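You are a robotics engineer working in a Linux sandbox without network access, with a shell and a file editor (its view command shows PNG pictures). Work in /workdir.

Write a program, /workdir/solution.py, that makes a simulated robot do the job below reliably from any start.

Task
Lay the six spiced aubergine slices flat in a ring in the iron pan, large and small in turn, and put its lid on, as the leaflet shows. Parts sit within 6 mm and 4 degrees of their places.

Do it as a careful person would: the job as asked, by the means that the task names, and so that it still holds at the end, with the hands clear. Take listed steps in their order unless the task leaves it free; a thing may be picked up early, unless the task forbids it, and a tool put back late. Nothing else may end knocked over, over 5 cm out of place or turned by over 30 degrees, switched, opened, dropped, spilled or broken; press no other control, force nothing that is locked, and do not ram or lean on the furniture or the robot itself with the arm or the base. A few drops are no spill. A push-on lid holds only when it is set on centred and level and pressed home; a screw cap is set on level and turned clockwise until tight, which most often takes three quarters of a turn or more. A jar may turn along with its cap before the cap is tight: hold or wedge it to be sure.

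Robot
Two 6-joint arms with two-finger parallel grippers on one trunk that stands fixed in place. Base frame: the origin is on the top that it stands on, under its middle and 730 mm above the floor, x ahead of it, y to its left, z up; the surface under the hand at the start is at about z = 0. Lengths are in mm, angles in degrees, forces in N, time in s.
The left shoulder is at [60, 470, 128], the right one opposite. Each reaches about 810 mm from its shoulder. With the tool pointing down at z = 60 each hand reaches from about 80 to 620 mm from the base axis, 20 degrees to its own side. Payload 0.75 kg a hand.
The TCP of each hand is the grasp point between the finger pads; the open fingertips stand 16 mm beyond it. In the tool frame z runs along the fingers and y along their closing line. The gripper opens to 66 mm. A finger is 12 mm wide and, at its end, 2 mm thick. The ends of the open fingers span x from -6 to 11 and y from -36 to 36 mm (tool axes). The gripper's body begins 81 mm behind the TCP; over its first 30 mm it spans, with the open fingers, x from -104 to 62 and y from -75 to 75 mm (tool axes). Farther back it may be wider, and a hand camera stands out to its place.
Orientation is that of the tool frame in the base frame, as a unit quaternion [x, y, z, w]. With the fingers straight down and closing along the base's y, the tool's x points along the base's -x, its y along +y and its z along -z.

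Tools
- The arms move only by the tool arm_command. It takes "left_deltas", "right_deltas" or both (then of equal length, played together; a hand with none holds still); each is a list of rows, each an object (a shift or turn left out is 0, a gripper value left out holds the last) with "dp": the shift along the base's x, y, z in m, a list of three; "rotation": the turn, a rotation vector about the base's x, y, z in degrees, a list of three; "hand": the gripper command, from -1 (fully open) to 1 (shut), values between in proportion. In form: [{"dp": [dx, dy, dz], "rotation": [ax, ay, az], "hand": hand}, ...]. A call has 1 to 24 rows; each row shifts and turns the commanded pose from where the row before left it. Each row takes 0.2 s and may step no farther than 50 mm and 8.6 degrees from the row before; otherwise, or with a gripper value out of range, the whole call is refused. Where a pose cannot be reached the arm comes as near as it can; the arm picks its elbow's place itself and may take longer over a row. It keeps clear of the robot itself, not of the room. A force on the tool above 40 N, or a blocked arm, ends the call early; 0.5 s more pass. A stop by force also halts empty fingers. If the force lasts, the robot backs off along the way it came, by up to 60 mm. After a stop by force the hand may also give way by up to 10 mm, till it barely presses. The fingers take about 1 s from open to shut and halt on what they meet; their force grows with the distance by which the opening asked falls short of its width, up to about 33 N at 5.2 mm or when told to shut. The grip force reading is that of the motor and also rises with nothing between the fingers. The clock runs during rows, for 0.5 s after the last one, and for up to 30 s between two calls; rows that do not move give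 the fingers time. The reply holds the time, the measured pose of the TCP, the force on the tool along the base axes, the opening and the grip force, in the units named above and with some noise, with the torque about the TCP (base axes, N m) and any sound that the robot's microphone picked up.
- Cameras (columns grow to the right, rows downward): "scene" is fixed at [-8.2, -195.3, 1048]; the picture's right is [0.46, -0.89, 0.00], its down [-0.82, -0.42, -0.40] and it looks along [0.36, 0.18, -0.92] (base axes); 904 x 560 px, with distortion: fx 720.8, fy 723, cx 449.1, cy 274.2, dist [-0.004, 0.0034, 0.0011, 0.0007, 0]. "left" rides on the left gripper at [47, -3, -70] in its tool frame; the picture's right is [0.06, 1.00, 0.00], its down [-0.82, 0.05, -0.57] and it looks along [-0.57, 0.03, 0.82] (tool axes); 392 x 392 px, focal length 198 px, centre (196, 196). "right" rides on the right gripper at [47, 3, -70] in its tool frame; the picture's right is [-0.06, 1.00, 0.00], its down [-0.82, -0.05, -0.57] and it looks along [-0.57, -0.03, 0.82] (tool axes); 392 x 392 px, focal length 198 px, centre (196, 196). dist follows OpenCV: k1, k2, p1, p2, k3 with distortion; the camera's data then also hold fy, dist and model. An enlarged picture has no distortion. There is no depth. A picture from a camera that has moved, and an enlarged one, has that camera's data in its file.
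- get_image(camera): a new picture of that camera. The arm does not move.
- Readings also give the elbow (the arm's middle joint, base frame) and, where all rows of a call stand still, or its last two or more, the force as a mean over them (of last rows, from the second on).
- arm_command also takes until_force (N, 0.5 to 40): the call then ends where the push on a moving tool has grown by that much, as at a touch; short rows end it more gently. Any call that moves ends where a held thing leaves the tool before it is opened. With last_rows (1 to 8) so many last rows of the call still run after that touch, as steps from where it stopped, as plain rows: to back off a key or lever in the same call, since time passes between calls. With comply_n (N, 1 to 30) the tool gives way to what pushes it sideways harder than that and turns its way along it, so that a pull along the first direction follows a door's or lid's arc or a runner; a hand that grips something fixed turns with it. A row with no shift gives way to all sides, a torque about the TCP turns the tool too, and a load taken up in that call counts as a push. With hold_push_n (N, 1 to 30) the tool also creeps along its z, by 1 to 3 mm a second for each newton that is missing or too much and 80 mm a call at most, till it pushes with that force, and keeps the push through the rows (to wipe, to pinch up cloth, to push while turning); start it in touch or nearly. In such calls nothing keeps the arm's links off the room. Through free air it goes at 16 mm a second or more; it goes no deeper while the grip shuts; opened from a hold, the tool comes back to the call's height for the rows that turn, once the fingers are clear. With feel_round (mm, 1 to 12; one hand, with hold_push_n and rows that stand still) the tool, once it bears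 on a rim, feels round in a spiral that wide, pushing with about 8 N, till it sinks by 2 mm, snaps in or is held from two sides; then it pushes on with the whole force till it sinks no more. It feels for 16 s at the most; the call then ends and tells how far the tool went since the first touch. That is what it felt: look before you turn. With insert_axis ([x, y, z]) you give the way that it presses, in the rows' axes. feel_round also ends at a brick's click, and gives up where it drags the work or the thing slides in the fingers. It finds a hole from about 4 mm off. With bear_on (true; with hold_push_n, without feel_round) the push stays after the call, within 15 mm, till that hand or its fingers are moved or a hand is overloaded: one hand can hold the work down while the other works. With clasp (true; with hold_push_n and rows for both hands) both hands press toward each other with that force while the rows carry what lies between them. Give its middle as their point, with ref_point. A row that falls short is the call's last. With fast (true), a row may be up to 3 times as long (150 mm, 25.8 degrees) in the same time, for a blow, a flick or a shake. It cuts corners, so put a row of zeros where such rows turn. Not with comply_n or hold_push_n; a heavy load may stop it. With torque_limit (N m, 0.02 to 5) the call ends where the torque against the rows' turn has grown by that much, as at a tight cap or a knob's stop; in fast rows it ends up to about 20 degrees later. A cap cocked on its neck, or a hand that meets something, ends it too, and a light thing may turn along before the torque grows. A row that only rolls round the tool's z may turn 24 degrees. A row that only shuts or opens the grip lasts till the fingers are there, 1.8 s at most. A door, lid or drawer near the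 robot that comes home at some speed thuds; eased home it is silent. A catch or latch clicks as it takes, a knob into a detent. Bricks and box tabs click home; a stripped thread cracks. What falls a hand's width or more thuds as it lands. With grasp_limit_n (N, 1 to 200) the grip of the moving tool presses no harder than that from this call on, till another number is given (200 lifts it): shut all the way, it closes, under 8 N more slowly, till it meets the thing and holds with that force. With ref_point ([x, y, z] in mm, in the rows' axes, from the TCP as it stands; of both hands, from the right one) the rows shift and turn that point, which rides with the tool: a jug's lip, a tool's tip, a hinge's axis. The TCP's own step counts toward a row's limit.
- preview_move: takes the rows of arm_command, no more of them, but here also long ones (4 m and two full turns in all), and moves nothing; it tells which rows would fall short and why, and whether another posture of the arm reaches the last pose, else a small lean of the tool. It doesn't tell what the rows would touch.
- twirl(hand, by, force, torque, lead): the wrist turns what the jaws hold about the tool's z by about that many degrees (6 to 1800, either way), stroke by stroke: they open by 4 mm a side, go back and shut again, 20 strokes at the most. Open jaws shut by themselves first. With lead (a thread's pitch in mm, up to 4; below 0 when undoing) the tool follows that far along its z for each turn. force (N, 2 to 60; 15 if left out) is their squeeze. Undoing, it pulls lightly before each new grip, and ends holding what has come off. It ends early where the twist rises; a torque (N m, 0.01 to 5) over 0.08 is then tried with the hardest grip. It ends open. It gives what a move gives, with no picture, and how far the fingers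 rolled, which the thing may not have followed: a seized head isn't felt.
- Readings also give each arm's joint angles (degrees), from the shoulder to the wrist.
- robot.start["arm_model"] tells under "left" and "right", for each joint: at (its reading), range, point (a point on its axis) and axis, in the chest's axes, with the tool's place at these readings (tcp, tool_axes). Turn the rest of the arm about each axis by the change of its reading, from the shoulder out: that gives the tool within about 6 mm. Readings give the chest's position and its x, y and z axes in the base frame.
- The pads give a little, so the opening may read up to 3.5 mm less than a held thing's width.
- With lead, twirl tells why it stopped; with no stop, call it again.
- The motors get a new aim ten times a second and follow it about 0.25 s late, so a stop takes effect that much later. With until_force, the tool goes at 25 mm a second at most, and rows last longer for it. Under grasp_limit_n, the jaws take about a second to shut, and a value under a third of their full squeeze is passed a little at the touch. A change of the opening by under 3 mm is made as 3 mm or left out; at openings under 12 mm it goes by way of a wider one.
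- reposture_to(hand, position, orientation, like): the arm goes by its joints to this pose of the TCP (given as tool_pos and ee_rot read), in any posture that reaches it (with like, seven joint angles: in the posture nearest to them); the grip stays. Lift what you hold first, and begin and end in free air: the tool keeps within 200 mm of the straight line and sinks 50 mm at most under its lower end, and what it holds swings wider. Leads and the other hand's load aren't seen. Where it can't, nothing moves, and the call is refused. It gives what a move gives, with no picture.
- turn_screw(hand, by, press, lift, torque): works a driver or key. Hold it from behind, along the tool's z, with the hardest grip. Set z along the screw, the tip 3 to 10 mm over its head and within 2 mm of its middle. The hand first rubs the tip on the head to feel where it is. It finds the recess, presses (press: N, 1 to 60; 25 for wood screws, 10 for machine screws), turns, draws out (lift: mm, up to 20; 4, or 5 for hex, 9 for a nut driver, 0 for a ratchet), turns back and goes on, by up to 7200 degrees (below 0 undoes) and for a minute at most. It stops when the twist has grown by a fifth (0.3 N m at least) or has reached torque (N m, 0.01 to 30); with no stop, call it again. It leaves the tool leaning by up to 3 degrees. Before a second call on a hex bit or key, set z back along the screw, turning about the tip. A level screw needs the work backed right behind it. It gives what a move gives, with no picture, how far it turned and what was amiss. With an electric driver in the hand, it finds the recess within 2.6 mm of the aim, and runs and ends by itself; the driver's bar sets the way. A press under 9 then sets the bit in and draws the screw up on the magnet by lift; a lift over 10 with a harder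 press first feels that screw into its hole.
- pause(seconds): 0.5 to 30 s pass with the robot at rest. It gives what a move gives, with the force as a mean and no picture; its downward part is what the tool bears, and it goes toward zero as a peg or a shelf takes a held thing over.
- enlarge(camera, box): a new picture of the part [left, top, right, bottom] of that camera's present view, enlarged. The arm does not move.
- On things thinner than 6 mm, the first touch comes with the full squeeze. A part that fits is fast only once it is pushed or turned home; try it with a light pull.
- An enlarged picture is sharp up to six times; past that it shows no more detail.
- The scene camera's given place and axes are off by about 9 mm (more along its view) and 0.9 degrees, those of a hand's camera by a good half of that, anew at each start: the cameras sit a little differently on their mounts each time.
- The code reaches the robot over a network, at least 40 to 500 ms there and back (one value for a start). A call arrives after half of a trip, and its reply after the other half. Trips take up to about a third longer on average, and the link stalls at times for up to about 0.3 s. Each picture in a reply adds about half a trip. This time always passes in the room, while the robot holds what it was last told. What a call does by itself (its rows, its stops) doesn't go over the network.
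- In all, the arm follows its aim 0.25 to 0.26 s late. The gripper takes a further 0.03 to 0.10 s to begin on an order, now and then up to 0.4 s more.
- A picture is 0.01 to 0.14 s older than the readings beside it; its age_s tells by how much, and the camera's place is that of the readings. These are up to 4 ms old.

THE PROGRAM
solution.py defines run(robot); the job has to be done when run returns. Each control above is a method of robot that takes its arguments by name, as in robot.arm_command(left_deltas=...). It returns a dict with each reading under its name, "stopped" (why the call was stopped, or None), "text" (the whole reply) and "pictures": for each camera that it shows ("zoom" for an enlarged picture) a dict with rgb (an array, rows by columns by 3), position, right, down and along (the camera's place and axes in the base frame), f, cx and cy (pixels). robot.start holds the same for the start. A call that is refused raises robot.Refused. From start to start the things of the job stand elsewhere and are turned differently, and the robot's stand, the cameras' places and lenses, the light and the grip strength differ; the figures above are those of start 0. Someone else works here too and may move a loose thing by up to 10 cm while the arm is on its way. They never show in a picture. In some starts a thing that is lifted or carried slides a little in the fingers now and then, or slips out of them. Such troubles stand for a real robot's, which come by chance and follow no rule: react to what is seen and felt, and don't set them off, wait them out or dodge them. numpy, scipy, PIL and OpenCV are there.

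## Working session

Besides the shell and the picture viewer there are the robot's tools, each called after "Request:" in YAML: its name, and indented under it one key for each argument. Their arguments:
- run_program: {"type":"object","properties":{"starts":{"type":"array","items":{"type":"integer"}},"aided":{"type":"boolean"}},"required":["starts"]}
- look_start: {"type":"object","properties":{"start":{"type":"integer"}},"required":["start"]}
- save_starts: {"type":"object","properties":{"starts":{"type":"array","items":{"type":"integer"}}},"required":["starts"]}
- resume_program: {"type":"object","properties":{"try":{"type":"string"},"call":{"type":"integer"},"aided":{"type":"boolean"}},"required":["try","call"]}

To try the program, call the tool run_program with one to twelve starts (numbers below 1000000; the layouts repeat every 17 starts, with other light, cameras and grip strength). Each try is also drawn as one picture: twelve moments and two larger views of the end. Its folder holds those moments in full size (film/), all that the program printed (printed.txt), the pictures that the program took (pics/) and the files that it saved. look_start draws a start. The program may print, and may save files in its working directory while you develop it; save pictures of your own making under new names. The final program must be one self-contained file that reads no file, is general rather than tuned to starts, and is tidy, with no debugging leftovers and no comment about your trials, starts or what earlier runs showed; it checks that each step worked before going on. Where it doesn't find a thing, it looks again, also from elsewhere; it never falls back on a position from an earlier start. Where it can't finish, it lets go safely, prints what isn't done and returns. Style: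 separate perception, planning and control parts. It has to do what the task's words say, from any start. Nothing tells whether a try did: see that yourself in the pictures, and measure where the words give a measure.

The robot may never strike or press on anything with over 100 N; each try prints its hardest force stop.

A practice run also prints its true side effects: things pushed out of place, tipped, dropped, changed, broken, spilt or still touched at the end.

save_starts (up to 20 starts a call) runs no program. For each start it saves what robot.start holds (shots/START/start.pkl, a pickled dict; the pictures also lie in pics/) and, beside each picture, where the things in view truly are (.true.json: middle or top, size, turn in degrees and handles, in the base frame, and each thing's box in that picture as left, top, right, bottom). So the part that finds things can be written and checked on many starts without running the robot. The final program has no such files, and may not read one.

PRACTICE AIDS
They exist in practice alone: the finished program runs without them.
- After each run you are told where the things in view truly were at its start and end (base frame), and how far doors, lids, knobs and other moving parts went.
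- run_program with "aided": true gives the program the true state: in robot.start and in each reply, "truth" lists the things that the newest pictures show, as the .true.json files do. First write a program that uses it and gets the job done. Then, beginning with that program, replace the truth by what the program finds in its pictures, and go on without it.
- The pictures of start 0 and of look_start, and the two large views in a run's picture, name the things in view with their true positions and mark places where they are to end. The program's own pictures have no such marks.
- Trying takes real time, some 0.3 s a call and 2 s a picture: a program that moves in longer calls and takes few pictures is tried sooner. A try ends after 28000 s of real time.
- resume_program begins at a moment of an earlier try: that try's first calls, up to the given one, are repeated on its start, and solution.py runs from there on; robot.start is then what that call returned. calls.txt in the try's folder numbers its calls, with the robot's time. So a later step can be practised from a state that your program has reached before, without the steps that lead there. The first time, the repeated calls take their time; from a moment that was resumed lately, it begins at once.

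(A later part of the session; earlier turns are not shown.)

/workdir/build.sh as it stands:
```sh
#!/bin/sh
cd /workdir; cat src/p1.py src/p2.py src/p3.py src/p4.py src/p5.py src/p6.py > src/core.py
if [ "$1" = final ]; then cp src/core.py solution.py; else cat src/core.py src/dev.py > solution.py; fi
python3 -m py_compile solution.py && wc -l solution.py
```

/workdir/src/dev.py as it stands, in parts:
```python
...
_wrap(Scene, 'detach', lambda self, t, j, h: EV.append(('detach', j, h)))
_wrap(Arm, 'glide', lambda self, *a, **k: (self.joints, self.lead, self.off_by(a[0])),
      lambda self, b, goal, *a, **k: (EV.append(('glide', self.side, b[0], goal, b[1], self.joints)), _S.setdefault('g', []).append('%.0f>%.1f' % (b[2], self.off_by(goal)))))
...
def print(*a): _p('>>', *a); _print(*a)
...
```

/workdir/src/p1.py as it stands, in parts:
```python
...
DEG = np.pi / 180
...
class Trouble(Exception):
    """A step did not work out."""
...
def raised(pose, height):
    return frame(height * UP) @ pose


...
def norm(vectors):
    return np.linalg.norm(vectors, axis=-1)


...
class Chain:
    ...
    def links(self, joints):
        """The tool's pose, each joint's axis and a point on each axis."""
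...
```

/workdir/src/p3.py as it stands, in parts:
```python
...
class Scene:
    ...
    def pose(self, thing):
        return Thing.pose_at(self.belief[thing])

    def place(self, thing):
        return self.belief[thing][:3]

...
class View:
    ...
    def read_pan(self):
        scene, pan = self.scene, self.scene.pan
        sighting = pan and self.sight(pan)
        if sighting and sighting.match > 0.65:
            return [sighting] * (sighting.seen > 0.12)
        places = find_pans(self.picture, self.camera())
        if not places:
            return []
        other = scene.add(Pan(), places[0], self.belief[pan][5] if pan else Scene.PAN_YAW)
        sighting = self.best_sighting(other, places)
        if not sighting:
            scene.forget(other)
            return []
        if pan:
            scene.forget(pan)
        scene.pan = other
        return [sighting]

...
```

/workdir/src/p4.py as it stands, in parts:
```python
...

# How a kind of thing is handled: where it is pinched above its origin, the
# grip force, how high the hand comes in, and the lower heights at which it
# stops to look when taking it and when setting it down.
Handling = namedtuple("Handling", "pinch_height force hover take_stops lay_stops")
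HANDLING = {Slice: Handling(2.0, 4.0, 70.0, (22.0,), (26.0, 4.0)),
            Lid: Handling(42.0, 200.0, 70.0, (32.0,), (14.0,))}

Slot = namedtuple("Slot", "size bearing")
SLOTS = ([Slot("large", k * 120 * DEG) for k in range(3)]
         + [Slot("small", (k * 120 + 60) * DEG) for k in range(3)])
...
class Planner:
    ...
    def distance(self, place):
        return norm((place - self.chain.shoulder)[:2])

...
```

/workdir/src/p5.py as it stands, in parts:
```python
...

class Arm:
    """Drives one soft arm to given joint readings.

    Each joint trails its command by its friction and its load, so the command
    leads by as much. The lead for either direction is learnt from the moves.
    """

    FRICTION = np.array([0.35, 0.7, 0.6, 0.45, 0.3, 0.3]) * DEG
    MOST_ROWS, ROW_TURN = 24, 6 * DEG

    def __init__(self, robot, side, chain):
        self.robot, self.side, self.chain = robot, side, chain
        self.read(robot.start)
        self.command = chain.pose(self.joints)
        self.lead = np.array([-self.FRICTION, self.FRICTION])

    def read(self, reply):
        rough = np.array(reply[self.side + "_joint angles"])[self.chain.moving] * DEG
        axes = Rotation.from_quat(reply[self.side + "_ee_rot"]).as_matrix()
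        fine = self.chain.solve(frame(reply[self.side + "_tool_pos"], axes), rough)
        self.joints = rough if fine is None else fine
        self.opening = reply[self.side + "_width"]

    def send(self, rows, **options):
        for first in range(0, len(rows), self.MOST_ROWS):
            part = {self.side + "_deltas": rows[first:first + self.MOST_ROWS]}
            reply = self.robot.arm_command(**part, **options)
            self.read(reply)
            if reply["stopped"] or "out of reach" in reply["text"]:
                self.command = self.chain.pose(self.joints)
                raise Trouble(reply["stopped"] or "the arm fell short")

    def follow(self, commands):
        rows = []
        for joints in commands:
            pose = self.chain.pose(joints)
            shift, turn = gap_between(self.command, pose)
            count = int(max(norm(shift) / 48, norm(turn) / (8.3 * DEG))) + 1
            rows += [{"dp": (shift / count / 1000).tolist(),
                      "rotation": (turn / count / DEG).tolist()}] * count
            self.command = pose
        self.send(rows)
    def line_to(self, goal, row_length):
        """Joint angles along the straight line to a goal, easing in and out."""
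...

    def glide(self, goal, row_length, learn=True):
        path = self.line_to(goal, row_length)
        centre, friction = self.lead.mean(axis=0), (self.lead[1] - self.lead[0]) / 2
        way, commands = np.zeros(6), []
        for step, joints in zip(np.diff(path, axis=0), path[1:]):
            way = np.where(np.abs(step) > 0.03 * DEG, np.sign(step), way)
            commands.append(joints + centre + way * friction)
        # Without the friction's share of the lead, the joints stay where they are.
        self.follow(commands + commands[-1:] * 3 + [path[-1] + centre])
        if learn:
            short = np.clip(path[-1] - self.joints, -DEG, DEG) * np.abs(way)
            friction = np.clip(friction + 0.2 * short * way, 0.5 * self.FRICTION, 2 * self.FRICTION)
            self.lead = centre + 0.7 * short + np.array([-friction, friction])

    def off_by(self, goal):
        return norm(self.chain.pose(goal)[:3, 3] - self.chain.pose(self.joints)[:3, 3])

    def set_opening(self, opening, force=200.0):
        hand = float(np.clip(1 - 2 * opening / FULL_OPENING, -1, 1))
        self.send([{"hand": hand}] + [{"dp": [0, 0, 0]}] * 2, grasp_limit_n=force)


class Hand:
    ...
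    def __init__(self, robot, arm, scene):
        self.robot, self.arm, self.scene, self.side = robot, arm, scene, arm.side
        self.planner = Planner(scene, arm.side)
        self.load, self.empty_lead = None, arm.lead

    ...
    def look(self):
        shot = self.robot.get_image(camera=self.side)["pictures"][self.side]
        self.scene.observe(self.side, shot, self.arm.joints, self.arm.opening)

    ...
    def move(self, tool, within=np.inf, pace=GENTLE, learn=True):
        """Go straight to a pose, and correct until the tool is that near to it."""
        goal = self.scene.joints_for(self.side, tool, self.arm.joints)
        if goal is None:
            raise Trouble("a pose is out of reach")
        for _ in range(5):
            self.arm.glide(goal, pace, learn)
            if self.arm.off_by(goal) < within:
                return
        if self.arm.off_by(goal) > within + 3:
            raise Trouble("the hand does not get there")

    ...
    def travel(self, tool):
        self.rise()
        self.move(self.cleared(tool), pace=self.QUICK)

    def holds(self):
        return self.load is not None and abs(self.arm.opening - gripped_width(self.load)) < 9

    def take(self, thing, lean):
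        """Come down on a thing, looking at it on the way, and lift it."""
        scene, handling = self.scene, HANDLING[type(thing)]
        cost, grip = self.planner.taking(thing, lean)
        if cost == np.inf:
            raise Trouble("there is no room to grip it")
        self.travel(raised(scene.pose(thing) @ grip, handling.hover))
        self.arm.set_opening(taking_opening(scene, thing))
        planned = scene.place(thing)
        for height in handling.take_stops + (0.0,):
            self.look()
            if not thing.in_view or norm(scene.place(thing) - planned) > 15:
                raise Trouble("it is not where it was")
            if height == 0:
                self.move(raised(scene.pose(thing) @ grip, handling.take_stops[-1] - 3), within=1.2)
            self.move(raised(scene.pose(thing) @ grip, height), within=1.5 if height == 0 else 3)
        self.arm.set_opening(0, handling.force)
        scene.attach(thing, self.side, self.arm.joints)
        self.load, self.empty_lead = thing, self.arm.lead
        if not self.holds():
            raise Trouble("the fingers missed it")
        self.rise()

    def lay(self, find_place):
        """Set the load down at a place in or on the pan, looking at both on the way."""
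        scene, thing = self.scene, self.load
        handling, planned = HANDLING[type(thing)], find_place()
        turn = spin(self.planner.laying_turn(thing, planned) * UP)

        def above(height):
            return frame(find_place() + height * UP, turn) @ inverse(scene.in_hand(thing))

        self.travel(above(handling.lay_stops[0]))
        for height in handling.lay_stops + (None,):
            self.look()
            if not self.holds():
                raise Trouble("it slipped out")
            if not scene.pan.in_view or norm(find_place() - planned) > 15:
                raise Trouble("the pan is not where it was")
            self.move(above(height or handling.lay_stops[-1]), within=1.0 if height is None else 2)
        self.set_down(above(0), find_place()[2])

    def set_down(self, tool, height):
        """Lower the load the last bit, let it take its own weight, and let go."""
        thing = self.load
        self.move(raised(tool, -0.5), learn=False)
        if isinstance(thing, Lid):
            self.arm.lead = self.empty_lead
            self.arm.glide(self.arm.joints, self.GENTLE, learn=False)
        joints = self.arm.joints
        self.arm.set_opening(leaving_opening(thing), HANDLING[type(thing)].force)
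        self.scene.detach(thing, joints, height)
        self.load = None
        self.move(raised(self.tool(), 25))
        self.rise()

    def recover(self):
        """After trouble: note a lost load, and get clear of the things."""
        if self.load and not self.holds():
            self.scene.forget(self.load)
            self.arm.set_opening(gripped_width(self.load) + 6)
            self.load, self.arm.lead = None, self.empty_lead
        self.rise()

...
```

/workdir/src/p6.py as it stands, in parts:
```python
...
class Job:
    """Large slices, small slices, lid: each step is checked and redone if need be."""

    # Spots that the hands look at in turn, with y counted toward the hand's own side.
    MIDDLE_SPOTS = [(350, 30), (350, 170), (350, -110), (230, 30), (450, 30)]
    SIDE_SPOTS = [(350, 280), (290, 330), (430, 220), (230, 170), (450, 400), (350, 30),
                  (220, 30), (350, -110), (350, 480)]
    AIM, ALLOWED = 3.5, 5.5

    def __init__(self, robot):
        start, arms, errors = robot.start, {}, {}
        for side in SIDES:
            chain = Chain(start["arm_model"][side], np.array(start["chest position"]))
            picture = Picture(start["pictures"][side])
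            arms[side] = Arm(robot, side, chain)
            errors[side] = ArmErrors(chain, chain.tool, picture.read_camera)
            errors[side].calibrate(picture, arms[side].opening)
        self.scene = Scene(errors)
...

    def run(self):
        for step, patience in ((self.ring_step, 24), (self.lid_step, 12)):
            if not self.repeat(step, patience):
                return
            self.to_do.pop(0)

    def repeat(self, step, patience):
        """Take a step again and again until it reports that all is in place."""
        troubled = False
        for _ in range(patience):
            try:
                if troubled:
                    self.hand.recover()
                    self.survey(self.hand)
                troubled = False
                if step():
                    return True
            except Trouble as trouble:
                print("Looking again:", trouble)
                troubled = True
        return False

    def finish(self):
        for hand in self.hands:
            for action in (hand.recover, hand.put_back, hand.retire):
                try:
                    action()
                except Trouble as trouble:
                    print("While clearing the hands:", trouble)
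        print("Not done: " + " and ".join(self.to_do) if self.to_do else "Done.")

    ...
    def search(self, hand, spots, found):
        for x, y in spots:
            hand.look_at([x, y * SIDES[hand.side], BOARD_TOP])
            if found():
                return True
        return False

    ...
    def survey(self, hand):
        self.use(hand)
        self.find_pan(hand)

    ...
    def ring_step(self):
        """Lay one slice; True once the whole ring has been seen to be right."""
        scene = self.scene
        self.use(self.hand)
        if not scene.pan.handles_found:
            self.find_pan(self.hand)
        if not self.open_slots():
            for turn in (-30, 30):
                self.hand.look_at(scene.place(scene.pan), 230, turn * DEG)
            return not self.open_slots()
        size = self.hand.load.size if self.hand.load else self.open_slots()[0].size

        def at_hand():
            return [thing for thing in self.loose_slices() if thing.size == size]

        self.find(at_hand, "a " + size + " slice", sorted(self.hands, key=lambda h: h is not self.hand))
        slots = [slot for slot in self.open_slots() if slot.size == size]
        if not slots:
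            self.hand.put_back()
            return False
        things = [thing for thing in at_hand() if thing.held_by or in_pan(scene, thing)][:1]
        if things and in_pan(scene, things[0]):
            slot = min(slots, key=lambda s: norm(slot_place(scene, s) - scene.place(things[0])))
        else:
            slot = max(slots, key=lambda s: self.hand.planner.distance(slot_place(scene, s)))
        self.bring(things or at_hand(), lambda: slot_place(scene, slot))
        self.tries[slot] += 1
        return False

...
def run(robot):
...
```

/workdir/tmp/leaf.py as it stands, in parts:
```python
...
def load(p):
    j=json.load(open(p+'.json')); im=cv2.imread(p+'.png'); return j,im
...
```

```bash
cd /workdir; python3 - <<'E'
s=open('src/p5.py').read()
old=s[s.index("class Arm:"):s.index("    def send(")]
new='''class Arm:
    """Drives one soft arm to given joint readings.

    Each joint trails its command by its friction and by a sag that depends on
    posture and load, so the command leads by as much. The sag is learnt from
    where each move ends.
    """

    FRICTION = np.array([0.3, 0.6, 0.3, 0.1, 0.1, 0.25]) * DEG
    MOST_ROWS, ROW_TURN, LEAD_STEP = 24, 6 * DEG, 0.45 * DEG

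    def __init__(self, robot, side, chain):
        self.robot, self.side, self.chain = robot, side, chain
        self.sag, self.way, self.lead = np.zeros(6), np.zeros(6), np.zeros(6)
        self.read(robot.start)
        self.command = None

    def read(self, reply):
        """Take the joint angles from a reply, refined by the finer reading of the TCP."""
        joints = np.array(reply[self.side + "_joint angles"])[self.chain.moving] * DEG
        tool, axes, points = self.chain.links(joints)
        shift = reply[self.side + "_tool_pos"] - tool[:3, 3]
        self.joints = joints + shift @ np.linalg.pinv(np.cross(axes, tool[:3, 3] - points))
        self.opening = reply[self.side + "_width"]

    def take_over(self):
        """Command the present pose outright, so that rows count from a known pose."""
        self.command, like = self.chain.pose(self.joints), np.zeros(7)
        like[self.chain.moving] = self.joints / DEG
        self.read(self.robot.reposture_to(
            hand=self.side, position=self.command[:3, 3].tolist(), like=like.tolist(),
            orientation=Rotation.from_matrix(self.command[:3, :3]).as_quat().tolist()))

'''
s=s.replace(old,new)
s=s.replace('''                self.command = self.chain.pose(self.joints)
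                raise''','''                self.command, self.lead = self.chain.pose(self.joints), np.zeros(6)
                raise''')
old=s[s.index("    def glide("):s.index("    def set_opening(")]
new='''    def glide(self, goal, row_length, learn=True):
        if self.command is None:
            self.take_over()
        path, commands = self.line_to(goal, row_length), []
        path = np.vstack([path] + [path[-1:]] * 2)
        for step, joints in zip(np.diff(path, axis=0), path[1:]):
            self.way = np.where(np.abs(step) > 0.04 * DEG, np.sign(step), self.way)
            change = self.sag + self.way * self.FRICTION - self.lead
            self.lead = self.lead + np.clip(change, -self.LEAD_STEP, self.LEAD_STEP)
            commands.append(joints + self.lead)
        self.follow(commands)
        if learn:
            sag = commands[-1] - self.joints - self.way * self.FRICTION
            self.sag = self.sag + 0.65 * np.clip(sag - self.sag, -2 * DEG, 2 * DEG)

    def off_by(self, goal):
        """The TCP's distance from a goal, with height counting for less."""
        return norm((self.chain.pose(goal) - self.chain.pose(self.joints))[:3, 3] * [1, 1, 0.65])

'''
s=s.replace(old,new)
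s=s.replace("self.load, self.empty_lead = None, arm.lead","self.load, self.empty_sag = None, arm.sag")
s=s.replace("self.load, self.empty_lead = thing, self.arm.lead","self.load, self.empty_sag = thing, self.arm.sag")
s=s.replace("self.arm.lead = self.empty_lead","self.arm.sag = self.empty_sag").replace("self.load, self.arm.lead = None, self.empty_lead","self.load, self.arm.sag = None, self.empty_sag")
s=s.replace("> within + 3:","> within + 5:")
old=s[s.index("        planned = scene.place(thing)\n"):s.index("        self.arm.set_opening(0, handling.force)")]
new='''        planned = scene.place(thing)
        for height, within in handling.taking:
            self.look()
            if not thing.in_view or norm(scene.place(thing) - planned) > 15:
                raise Trouble("it is not where it was")
            self.move(raised(scene.pose(thing) @ grip, height), within)
'''
s=s.replace(old,new)
old=s[s.index("        self.travel(above(handling.lay_stops[0]))"):s.index("        self.set_down(above(0)")]
new='''        self.travel(above(handling.laying[0][0]))
        for stage, (height, within) in enumerate(handling.laying):
            self.look()
            if not self.holds():
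                raise Trouble("it slipped out")
            if stage == 0 and not scene.pan.in_view or norm(find_place() - planned) > 15:
                raise Trouble("the pan is not where it was")
            self.move(above(height), within)
'''
s=s.replace(old,new)
s=s.replace("self.move(raised(tool, -0.5), learn=False)","self.move(raised(tool, -1), learn=False)")
open('src/p5.py','w').write(s)

s=open('src/p4.py').read()
old=s[s.index("# How a kind of thing"):s.index("Slot = ")]
new='''# How a kind of thing is handled: where it is pinched above its origin, the
# grip force, and how high the hand comes in. Taking and laying go in stages:
# after a look, the hand goes to a height above the end, to within a distance.
Handling = namedtuple("Handling", "pinch_height force hover taking laying")
HANDLING = {Slice: Handling(2.0, 4.0, 70.0, ((22, 1.8), (0, 1.8)), ((26, 1.8), (4, 1.3))),
            Lid: Handling(42.0, 200.0, 70.0, ((32, 3.0), (0, 1.5)), ((20, 2.0), (11, 1.5)))}

'''
s=s.replace(old,new)
open('src/p4.py','w').write(s)

s=open('src/p3.py').read()
s=s.replace("(sighting.seen > 0.12)","(sighting.seen > 0.08)")
open('src/p3.py','w').write(s)

s=open('src/p6.py').read()
old=s[s.index("    def run(self):"):s.index("    def finish(self):")]
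new='''    def run(self):
        for step in (self.ring_step, self.lid_step):
            if not self.repeat(step):
                return
            self.to_do.pop(0)

    def repeat(self, step):
        """Take a step again and again until it reports that all is in place."""
        troubles, troubled = 0, False
        for _ in range(self.MOST_STEPS):
            try:
                if troubled:
                    self.hand.recover()
                    self.survey(self.hand)
                troubled = False
                if step():
                    return True
            except Trouble as trouble:
                print("Trouble:", trouble)
                troubles, troubled = troubles + 1, True
                if troubles > self.MOST_TROUBLES:
                    break
        return False

'''
s=s.replace(old,new)
s=s.replace("    AIM, ALLOWED = 3.5, 5.5\n","    AIM, ALLOWED = 3.5, 5.5\n    MOST_STEPS, MOST_TROUBLES = 28, 8\n")
s=s.replace('''        size = self.hand.load.size''','''        if len(scene.slices) < len(SLOTS) and not self.hand.load:
            self.search(self.hand, self.SIDE_SPOTS, lambda: len(scene.slices) >= len(SLOTS))
        size = self.hand.load.size''')
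open('src/p6.py','w').write(s)
s=open('src/dev.py').read()
s=s.replace("(self.joints, self.lead, self.off_by(a[0]))","(self.joints, np.array([self.sag, self.sag]), self.off_by(a[0]))")
open('src/dev.py','w').write(s)
E
./build.sh
```

```text
1543 solution.py
```

Request:
run_program:
  starts: [0]
  aided: true

```text
start 0: the program ran to its end; ended at 342 s after 187 calls; force stops 0; side effects: none; picture: runs/011_start0/film.png
truly, at the start (base frame, mm): iron pan middle [343.0, 22.0, 37.0], turned -88.0 degrees; large spiced slice middle [242.0, 316.0, 25.0], turned -88.0 degrees; small spiced slice middle [244.0, 233.0, 25.0], turned -18.0 degrees; large spiced slice middle [332.0, 235.0, 25.0], turned 52.0 degrees; small spiced slice middle [418.0, 322.0, 25.0], turned 122.0 degrees; large spiced slice middle [420.0, 237.0, 25.0], turned -168.0 degrees; small spiced slice middle [330.0, 319.0, 25.0], turned -98.0 degrees; domed pan lid middle [349.0, -279.0, 43.0], turned -162.0 degrees; slice tray middle [331.0, 277.0, 18.0], turned -88.0 degrees; red towel middle [271.0, 478.0, 25.0], its own corners [[364.0, 406.0, 1.0], [257.0, 498.0, 1.0], [221.0, 412.0, 1.0], [352.0, 522.0, 1.0]], 21% lying open; white styling board middle [339.0, 2.0, 6.0], turned -88.0 degrees
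truly, at the end (base frame, mm): iron pan middle [343.0, 22.0, 37.0], turned -88.0 degrees; large spiced slice middle [397.0, 57.0, 25.0], turned -40.0 degrees; small spiced slice middle [401.0, -8.0, 25.0], turned -21.0 degrees; large spiced slice middle [344.0, -42.0, 25.0], turned 30.0 degrees; small spiced slice middle [341.0, 87.0, 25.0], turned 101.0 degrees; large spiced slice middle [287.0, 54.0, 25.0], turned 133.0 degrees; small spiced slice middle [287.0, -11.0, 25.0], turned -95.0 degrees; domed pan lid middle [343.0, 21.0, 87.0], turned -135.0 degrees; red towel middle [271.0, 478.0, 25.0], its own corners [[364.0, 406.0, 1.0], [257.0, 498.0, 1.0], [221.0, 412.0, 1.0], [352.0, 522.0, 1.0]], 21% lying open; slice tray middle [331.0, 277.0, 18.0], turned -88.0 degrees
Done.
['  EST [0.6, 2.0, 1.6, 1.8, 1.7, 2.2] pan [348.7  23.4 -88.5] lid [-0.6 -0.6  1.3] [-0.1  0.2]'] time 341.5
```

View /workdir/runs/011_start0/film.png

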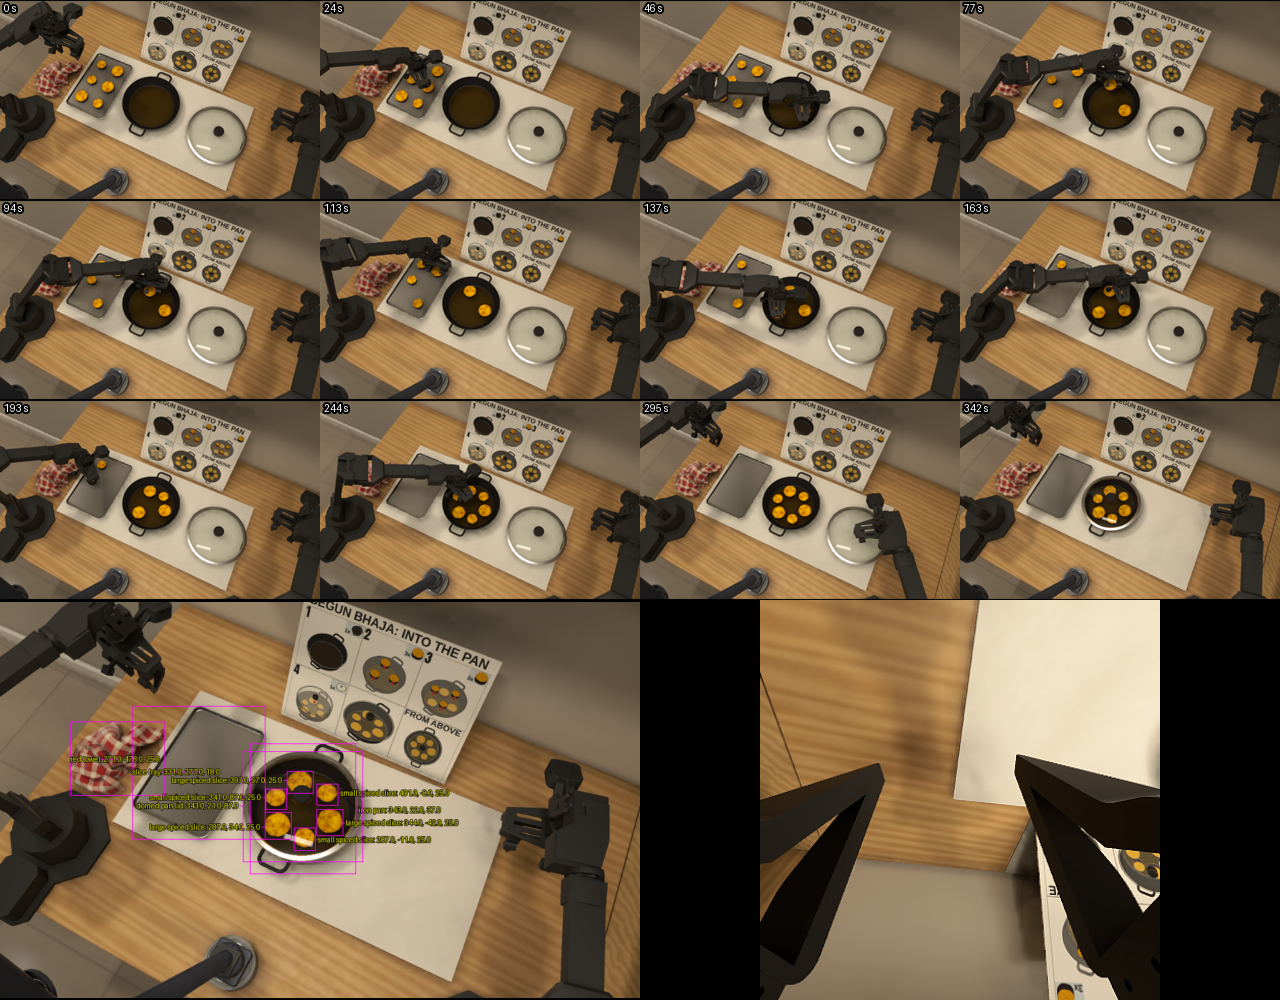

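```bash
cd /workdir; cut -c1-200 runs/011_start0/dev.txt | grep -v '^    move' ; grep move runs/011_start0/dev.txt | tr -d '\n' | sed 's/    move/;/g'; ls runs/011_start0
```

```text
  pic 0 t=5 l [319.7  85.8 210.4] d [ 3.6 -2.4  0.7] n=1 Pan:0.87/0.94 lar:0.75/1.00
  pic 1 t=9 l [350.9  81.6 203.1] d [-0.4 -0.1 -0. ] n=1 Pan:0.85/0.93
  pic 2 t=15 l [310.8  40.7 156.7] d [-0.3 -0.7 -0.8] n=1 Pan:0.76/0.92 lar:0.38/1.00
  pic 3 t=19 l [294.1 320.8 227.8] d [0.2 1.7 1.7] n=6 Pan:0.37/0.94 lar:1.00/1.00 lar:1.00/1.00 sma:1.00/1.00 lar:1.00/1.00 sma:1.00/1.00 sma:1.00/1.00
TAKE lar [337.5 237.4  24.5   0.1  -0.   -0.   -0. ] lean 9 cost 0.0
  pic 4 t=26 l [338.6 236.8 103.5] d [-0.7  0.4 -1.1] n=6 Pan:0.35/0.81 lar:0.57/1.00 sma:0.62/1.00 lar:1.00/1.00 sma:0.88/0.97 sma:0.38/1.00
  pic 5 t=28 l [338.9 236.   59. ] d [ 0.1  0.  -0.3] n=6 lar:0.55/1.00 sma:0.40/1.00 lar:1.00/1.00
  width 53.8
  pic 6 t=40 l [349.6 -41.1  96.4] d [-1.2 -1.4  0.7] n=6 lar:0.68/1.00 Pan:0.18/0.94 held [ 1.9 -0.2 11.4] [ 0.8 -0.1]
  pic 7 t=42 l [349.6 -41.6  60.2] d [ 0.3  0.  -0.3] n=6 lar:0.68/1.00 Pan:0.14/1.00 held [ 1.9 -0.3 11.2] [ 0.8 -0.3]
  pic 8 t=55 l [349.7 -42.   99.1] d [-0.  -0.4  0.2] n=6 Pan:0.27/0.92 lar:1.00/1.00
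  EST [0.8, 99.0, 99.0, 64.7, 99.0, 64.0] pan [347.6  23.  -88.4]
TAKE lar [246.2 319.2  25.   -0.1  -0.    0.    0.2] lean 0 cost 0.1
  pic 9 t=63 l [247.8 319.1 115.2] d [-0.9  2.1 -0.3] n=6 Pan:0.47/0.77 lar:1.00/1.00 lar:1.00/1.00 sma:0.65/1.00 sma:0.35/1.00 sma:0.40/1.00
  pic 10 t=66 l [247.7 317.9  57.7] d [-0.3  0.4 -0.4] n=6 lar:1.00/1.00 lar:1.00/1.00 sma:0.60/1.00 sma:0.33/1.00
  width 55.9
  pic 11 t=77 l [408.6  55.1  96.4] d [-0.1 -1.9 -0.1] n=6 lar:0.75/1.00 Pan:0.21/0.98 lar:0.33/1.00 held [ 3.4 -0.1 12. ] [-0.5  0.3]
  pic 12 t=85 l [405.6  57.9  62.1] d [ 0.2 -0.  -0.2] n=6 lar:0.75/1.00 Pan:0.19/0.95 held [ 3.2  0.  12. ] [-0.8 -0.3]
  pic 13 t=100 l [405.8  59.4  99.5] d [-0.5 -0.1  0.7] n=6 Pan:0.31/0.96 lar:1.00/1.00 lar:0.33/1.00
  EST [1.0, 1.6, 99.0, 64.9, 62.9, 64.1] pan [347.9  22.8 -88.3]
TAKE lar [425.5 239.1  24.6  -0.1  -0.7   0.    0.2] lean 0 cost 0.3
  pic 14 t=106 l [428.8 240.  111.7] d [0.3 0.4 0.5] n=6 lar:1.00/1.00 sma:1.00/1.00
  pic 15 t=109 l [429.7 239.2  59.1] d [0.1 0.1 0.2] n=6 lar:1.00/1.00 sma:0.60/0.96
  width 54.2
  pic 16 t=121 l [291.4  52.5 103.8] d [-0.5 -0.5 -1.2] n=6 lar:0.72/0.86 Pan:0.56/0.94 lar:0.33/1.00 lar:0.65/1.00 held [ 3.  -0.4 13.7] [-0.2 -0.6]
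  pic 17 t=126 l [293.   51.7  62.6] d [ 0.2 -0.1 -0.6] n=6 lar:0.72/0.97 Pan:0.40/0.95 lar:1.00/1.00 held [ 2.9 -0.4 13.6] [-0.2 -0.9]
  pic 18 t=136 l [293.7  52.   96.8] d [ 0.  -0.1  0.5] n=6 Pan:0.54/0.92 lar:1.00/1.00 lar:1.00/1.00
  EST [1.4, 1.5, 0.5, 65.1, 62.9, 64.3] pan [348.1  22.8 -88.4]
TAKE sma [249.  233.8  24.8   0.1  -0.3   0.   -0. ] lean 9 cost 0.0
  pic 19 t=143 l [248.8 232.8 113.7] d [-0.2  0.9 -0.6] n=6 Pan:0.52/0.81 lar:1.00/1.00 sma:0.65/1.00 lar:1.00/1.00 sma:1.00/1.00 sma:0.60/0.83
  pic 20 t=146 l [250.3 233.9  56.9] d [ 0.1  0.1 -0.8] n=6 Pan:0.36/0.88 lar:0.45/1.00 lar:1.00/1.00 sma:1.00/1.00
  width 43.3
  pic 21 t=158 l [409.4  -3.2  99. ] d [0.3 0.3 2.9] n=6 sma:0.65/1.00 Pan:0.13/0.97 lar:0.60/1.00 lar:1.00/1.00 held [ 1.7  0.2 12.8] [-0.3  0.4]
  pic 22 t=164 l [406.7  -4.8  62.6] d [ 0.2  0.6 -0.3] n=6 sma:0.70/0.96 Pan:0.09/1.00 lar:0.57/1.00 lar:0.65/0.96 held [ 1.5  0.5 12.7] [-0.7  0. ]
  pic 23 t=178 l [405.3  -7.4  97.5] d [-0.2 -0.8  0.1] n=6 Pan:0.20/0.98 lar:0.60/1.00 lar:1.00/1.00 sma:1.00/1.00
  EST [2.0, 2.4, 4.1, 1.2, 61.7, 61.9] pan [350.   24.9 -89.4]
  pic 24 t=183 l [313.6  83.3 229.1] d [-0.5  0.7  1. ] n=6 Pan:0.82/0.93 lar:1.00/1.00 lar:1.00/1.00 sma:1.00/1.00 lar:1.00/1.00
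TAKE sma [334.8 320.2  24.8   0.3   0.1  -0.    0. ] lean 0 cost 0.0
  pic 25 t=190 l [341.7 317.8 111.9] d [-0.  -0.5 -1. ] n=6 sma:1.00/1.00 sma:0.95/0.97
  pic 26 t=195 l [337.2 319.3  59.4] d [0.2 0.  0.2] n=6 sma:1.00/1.00 sma:0.88/0.97
  width 43.0
  pic 27 t=207 l [296.8  -9.2  95.2] d [ 0.2  0.3 -0.6] n=6 sma:0.62/0.64 Pan:0.40/0.96 sma:0.65/1.00 lar:1.00/1.00 held [ 2.7 -0.3  9.6] [-0.4 -0.1]
  pic 28 t=210 l [296.  -10.3  60. ] d [-0.4  0.  -0.2] n=6 sma:0.65/0.88 Pan:0.28/0.93 lar:0.72/1.00 sma:0.62/1.00 lar:1.00/1.00 held [ 2.7 -0.  10.7] [-0.2  0.4]
  pic 29 t=219 l [295.4 -10.4  97.5] d [-0.3 -0.2  0.4] n=6 Pan:0.42/0.94 sma:1.00/1.00 lar:1.00/1.00 sma:0.75/1.00 lar:1.00/1.00
  EST [1.4, 2.3, 0.4, 2.5, 62.3, 1.6] pan [348.7  24.3 -89.3]
TAKE sma [423.3 322.5  24.6  -0.1   0.2   0.    0. ] lean 0 cost 0.1
  pic 30 t=226 l [429.5 320.9 112.4] d [ 0.8 -0.4  1. ] n=6 sma:1.00/1.00
  pic 31 t=230 l [425.3 323.3  57.2] d [-0.2  0.1 -0.5] n=6 sma:1.00/1.00
  width 43.3
  pic 32 t=242 l [351.2  88.1 100.8] d [ 0.5  1.1 -0.3] n=6 sma:0.68/1.00 Pan:0.32/0.80 sma:0.60/1.00 lar:0.53/1.00 lar:0.97/0.95 held [ 3.9 -0.7 10.1] [-1.9 -0.7]
  pic 33 t=244 l [352.9  86.9  59.9] d [ 0.1  0.2 -0.2] n=6 sma:0.68/0.85 Pan:0.29/0.81 lar:0.72/0.97 lar:0.57/1.00 held [ 4.  -0.4 10.8] [-2.2 -0.4]
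  pic 34 t=254 l [351.9  85.7  98.6] d [-0.  -0.3  0.2] n=6 Pan:0.37/0.79 lar:1.00/1.00 sma:0.55/0.95 sma:1.00/1.00 lar:0.93/0.97
  EST [1.1, 1.2, 0.6, 2.0, 0.9, 1.9] pan [348.7  24.1 -88.5]
  pic 35 t=262 l [349.2  65.2 162.8] d [-0.1 -0.2  0.4] n=6 Pan:0.68/0.87 lar:1.00/1.00 sma:0.68/1.00 lar:1.00/1.00 sma:1.00/1.00 sma:1.00/1.00 lar:1.00/1.00
  pic 36 t=267 l [314.3  45.5 160.4] d [-0.3 -0.2 -0.4] n=6 Pan:0.69/0.91 lar:0.88/1.00 sma:1.00/1.00 lar:0.65/1.00 sma:1.00/1.00 sma:1.00/1.00 lar:1.00/1.00
  pic 37 t=278 r [324.5 -35.4 204.7] d [2.5 5.2 1.8] n=6 Pan:0.75/0.95 lar:1.00/1.00 sma:1.00/1.00 lar:1.00/1.00 sma:1.00/1.00 sma:1.00/1.00 lar:0.75/1.00
  pic 38 t=282 r [294.8 -10.4 194.3] d [-0.8  0.  -0.1] n=6 Pan:0.80/0.97 lar:1.00/1.00 sma:1.00/1.00 lar:1.00/1.00 sma:0.55/0.95 sma:1.00/1.00 lar:0.93/1.00
  pic 39 t=288 r [360.  -18.8 149.2] d [ 0.3  0.1 -1. ] n=6 Pan:0.64/0.91 lar:1.00/1.00 sma:0.80/1.00 lar:1.00/1.00 sma:1.00/1.00 sma:1.00/1.00 lar:0.55/1.00
  pic 40 t=292 r [ 295.3 -324.6  219.1] d [-0.2  0.1  0.7] n=6 Lid:0.88/0.95
  pic 41 t=295 r [ 315.1 -313.9  184.1] d [ 0.2  0.  -0.1] n=6 Lid:0.87/0.97
TAKE Lid [ 356.4 -276.    20.1   -0.1    0.2    0.     0.1] lean 9 cost 0.0
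  pic 42 t=300 r [ 359.9 -276.2  141. ] d [-0.   0.1  0.2] n=6 Lid:0.66/0.95
  pic 43 t=302 r [ 358.2 -274.8  105.6] d [-0.  -0.  -0.1] n=6 Lid:0.59/0.98
  width 39.1
  pic 44 t=315 r [346.5  23.2 134.3] d [ 0.1 -0.1 -0.3] n=6 Lid:0.37/0.53 Pan:0.27/0.88 sma:0.57/0.83 lar:0.65/1.00 sma:1.00/1.00 lar:1.00/1.00 held [ 6.8 -2.1 48.9] [ 0.7 -2.4]
  pic 45 t=318 r [347.9  24.8 130. ] d [0.1 0.1 0.1] n=6 Lid:0.38/0.60 Pan:0.19/0.67 sma:0.60/0.96 lar:0.65/1.00 sma:1.00/1.00 lar:1.00/1.00 held [ 5.8 -1.3 49.7] [ 1.2 -3.2]
  pic 46 t=332 r [347.6  21.2 133.4] d [-0.  -0.   0.1] n=6 Pan:0.13/0.84 sma:0.68/0.93 lar:0.72/1.00 sma:1.00/1.00 lar:1.00/1.00
  EST [0.3, 2.2, 1.8, 2.1, 1.8, 2.0] pan [348.4  23.2 -88.5] lid [ 1.  -0.7 -0. ] [0. 0.]
  pic 47 t=336 r [327.9 -28.5 222.9] d [-0.3 -0.3  1.2] n=6 Pan:0.41/0.83 lar:0.60/1.00 sma:1.00/0.88 lar:1.00/1.00 sma:0.68/1.00 sma:1.00/1.00 lar:0.80/1.00 Lid:0.86/0.83
  EST [0.6, 2.0, 1.6, 1.8, 1.7, 2.2] pan [348.7  23.4 -88.5] lid [-0.6 -0.6  1.3] [-0.1  0.2]
>> Done.
; 227>8.0; 32>2.2; 62>1.9; 280>3.3; 123>1.4; 29>0.8; 15>0.8; 43>1.8; 279>4.5; 23>1.2; 14>1.5 2>2.7 3>2.4 2>1.3; 4>2.3; 16>0.5; 25>1.1; 372>5.8; 37>0.7; 14>1.7; 43>1.8; 304>5.3; 23>5.3 5>3.5 3>2.4 2>2.1 2>0.6; 14>1.4 1>2.8 3>1.8 2>1.4 1>0.5; 3>1.5; 16>0.7; 24>0.5; 179>3.2; 34>1.3; 15>1.2; 43>2.2; 228>2.7; 26>2.8 3>2.0 2>0.8; 14>2.6 3>0.5; 3>0.6; 16>2.3; 27>1.3; 185>4.9; 35>1.2; 13>1.7; 43>2.2; 287>4.4; 24>5.6 6>2.1 2>3.1 3>0.9; 14>3.4 3>1.3 1>2.7 3>0.7; 4>2.4; 16>1.4; 25>1.9; 152>2.6; 248>6.1; 35>2.4 2>0.8; 15>1.7; 43>0.2; 328>4.4; 23>0.9; 14>1.0; 3>2.0; 16>2.5; 29>0.9; 354>3.9; 35>2.2 2>1.4; 13>1.4; 43>1.5; 244>1.3; 26>1.6; 14>0.8; 3>1.4; 16>2.0; 26>0.7; 46>2.6; 39>1.2; 359>2.1; 435>9.2; 38>2.5; 71>1.7; 318>3.1; 32>1.0; 64>2.6; 24>1.0; 21>1.1; 45>5.9; 4>2.4; 304>5.0; 3>2.6 3>1.1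; 5>3.0 3>1.8 2>1.5 2>3.0 3>2.6; 6>2.7; 0>0.8 16>3.0; 81>4.1; 376>7.2calls.txt
dev.txt
ev.pkl
film
film.png
pics
printed.txt
solution.py
```

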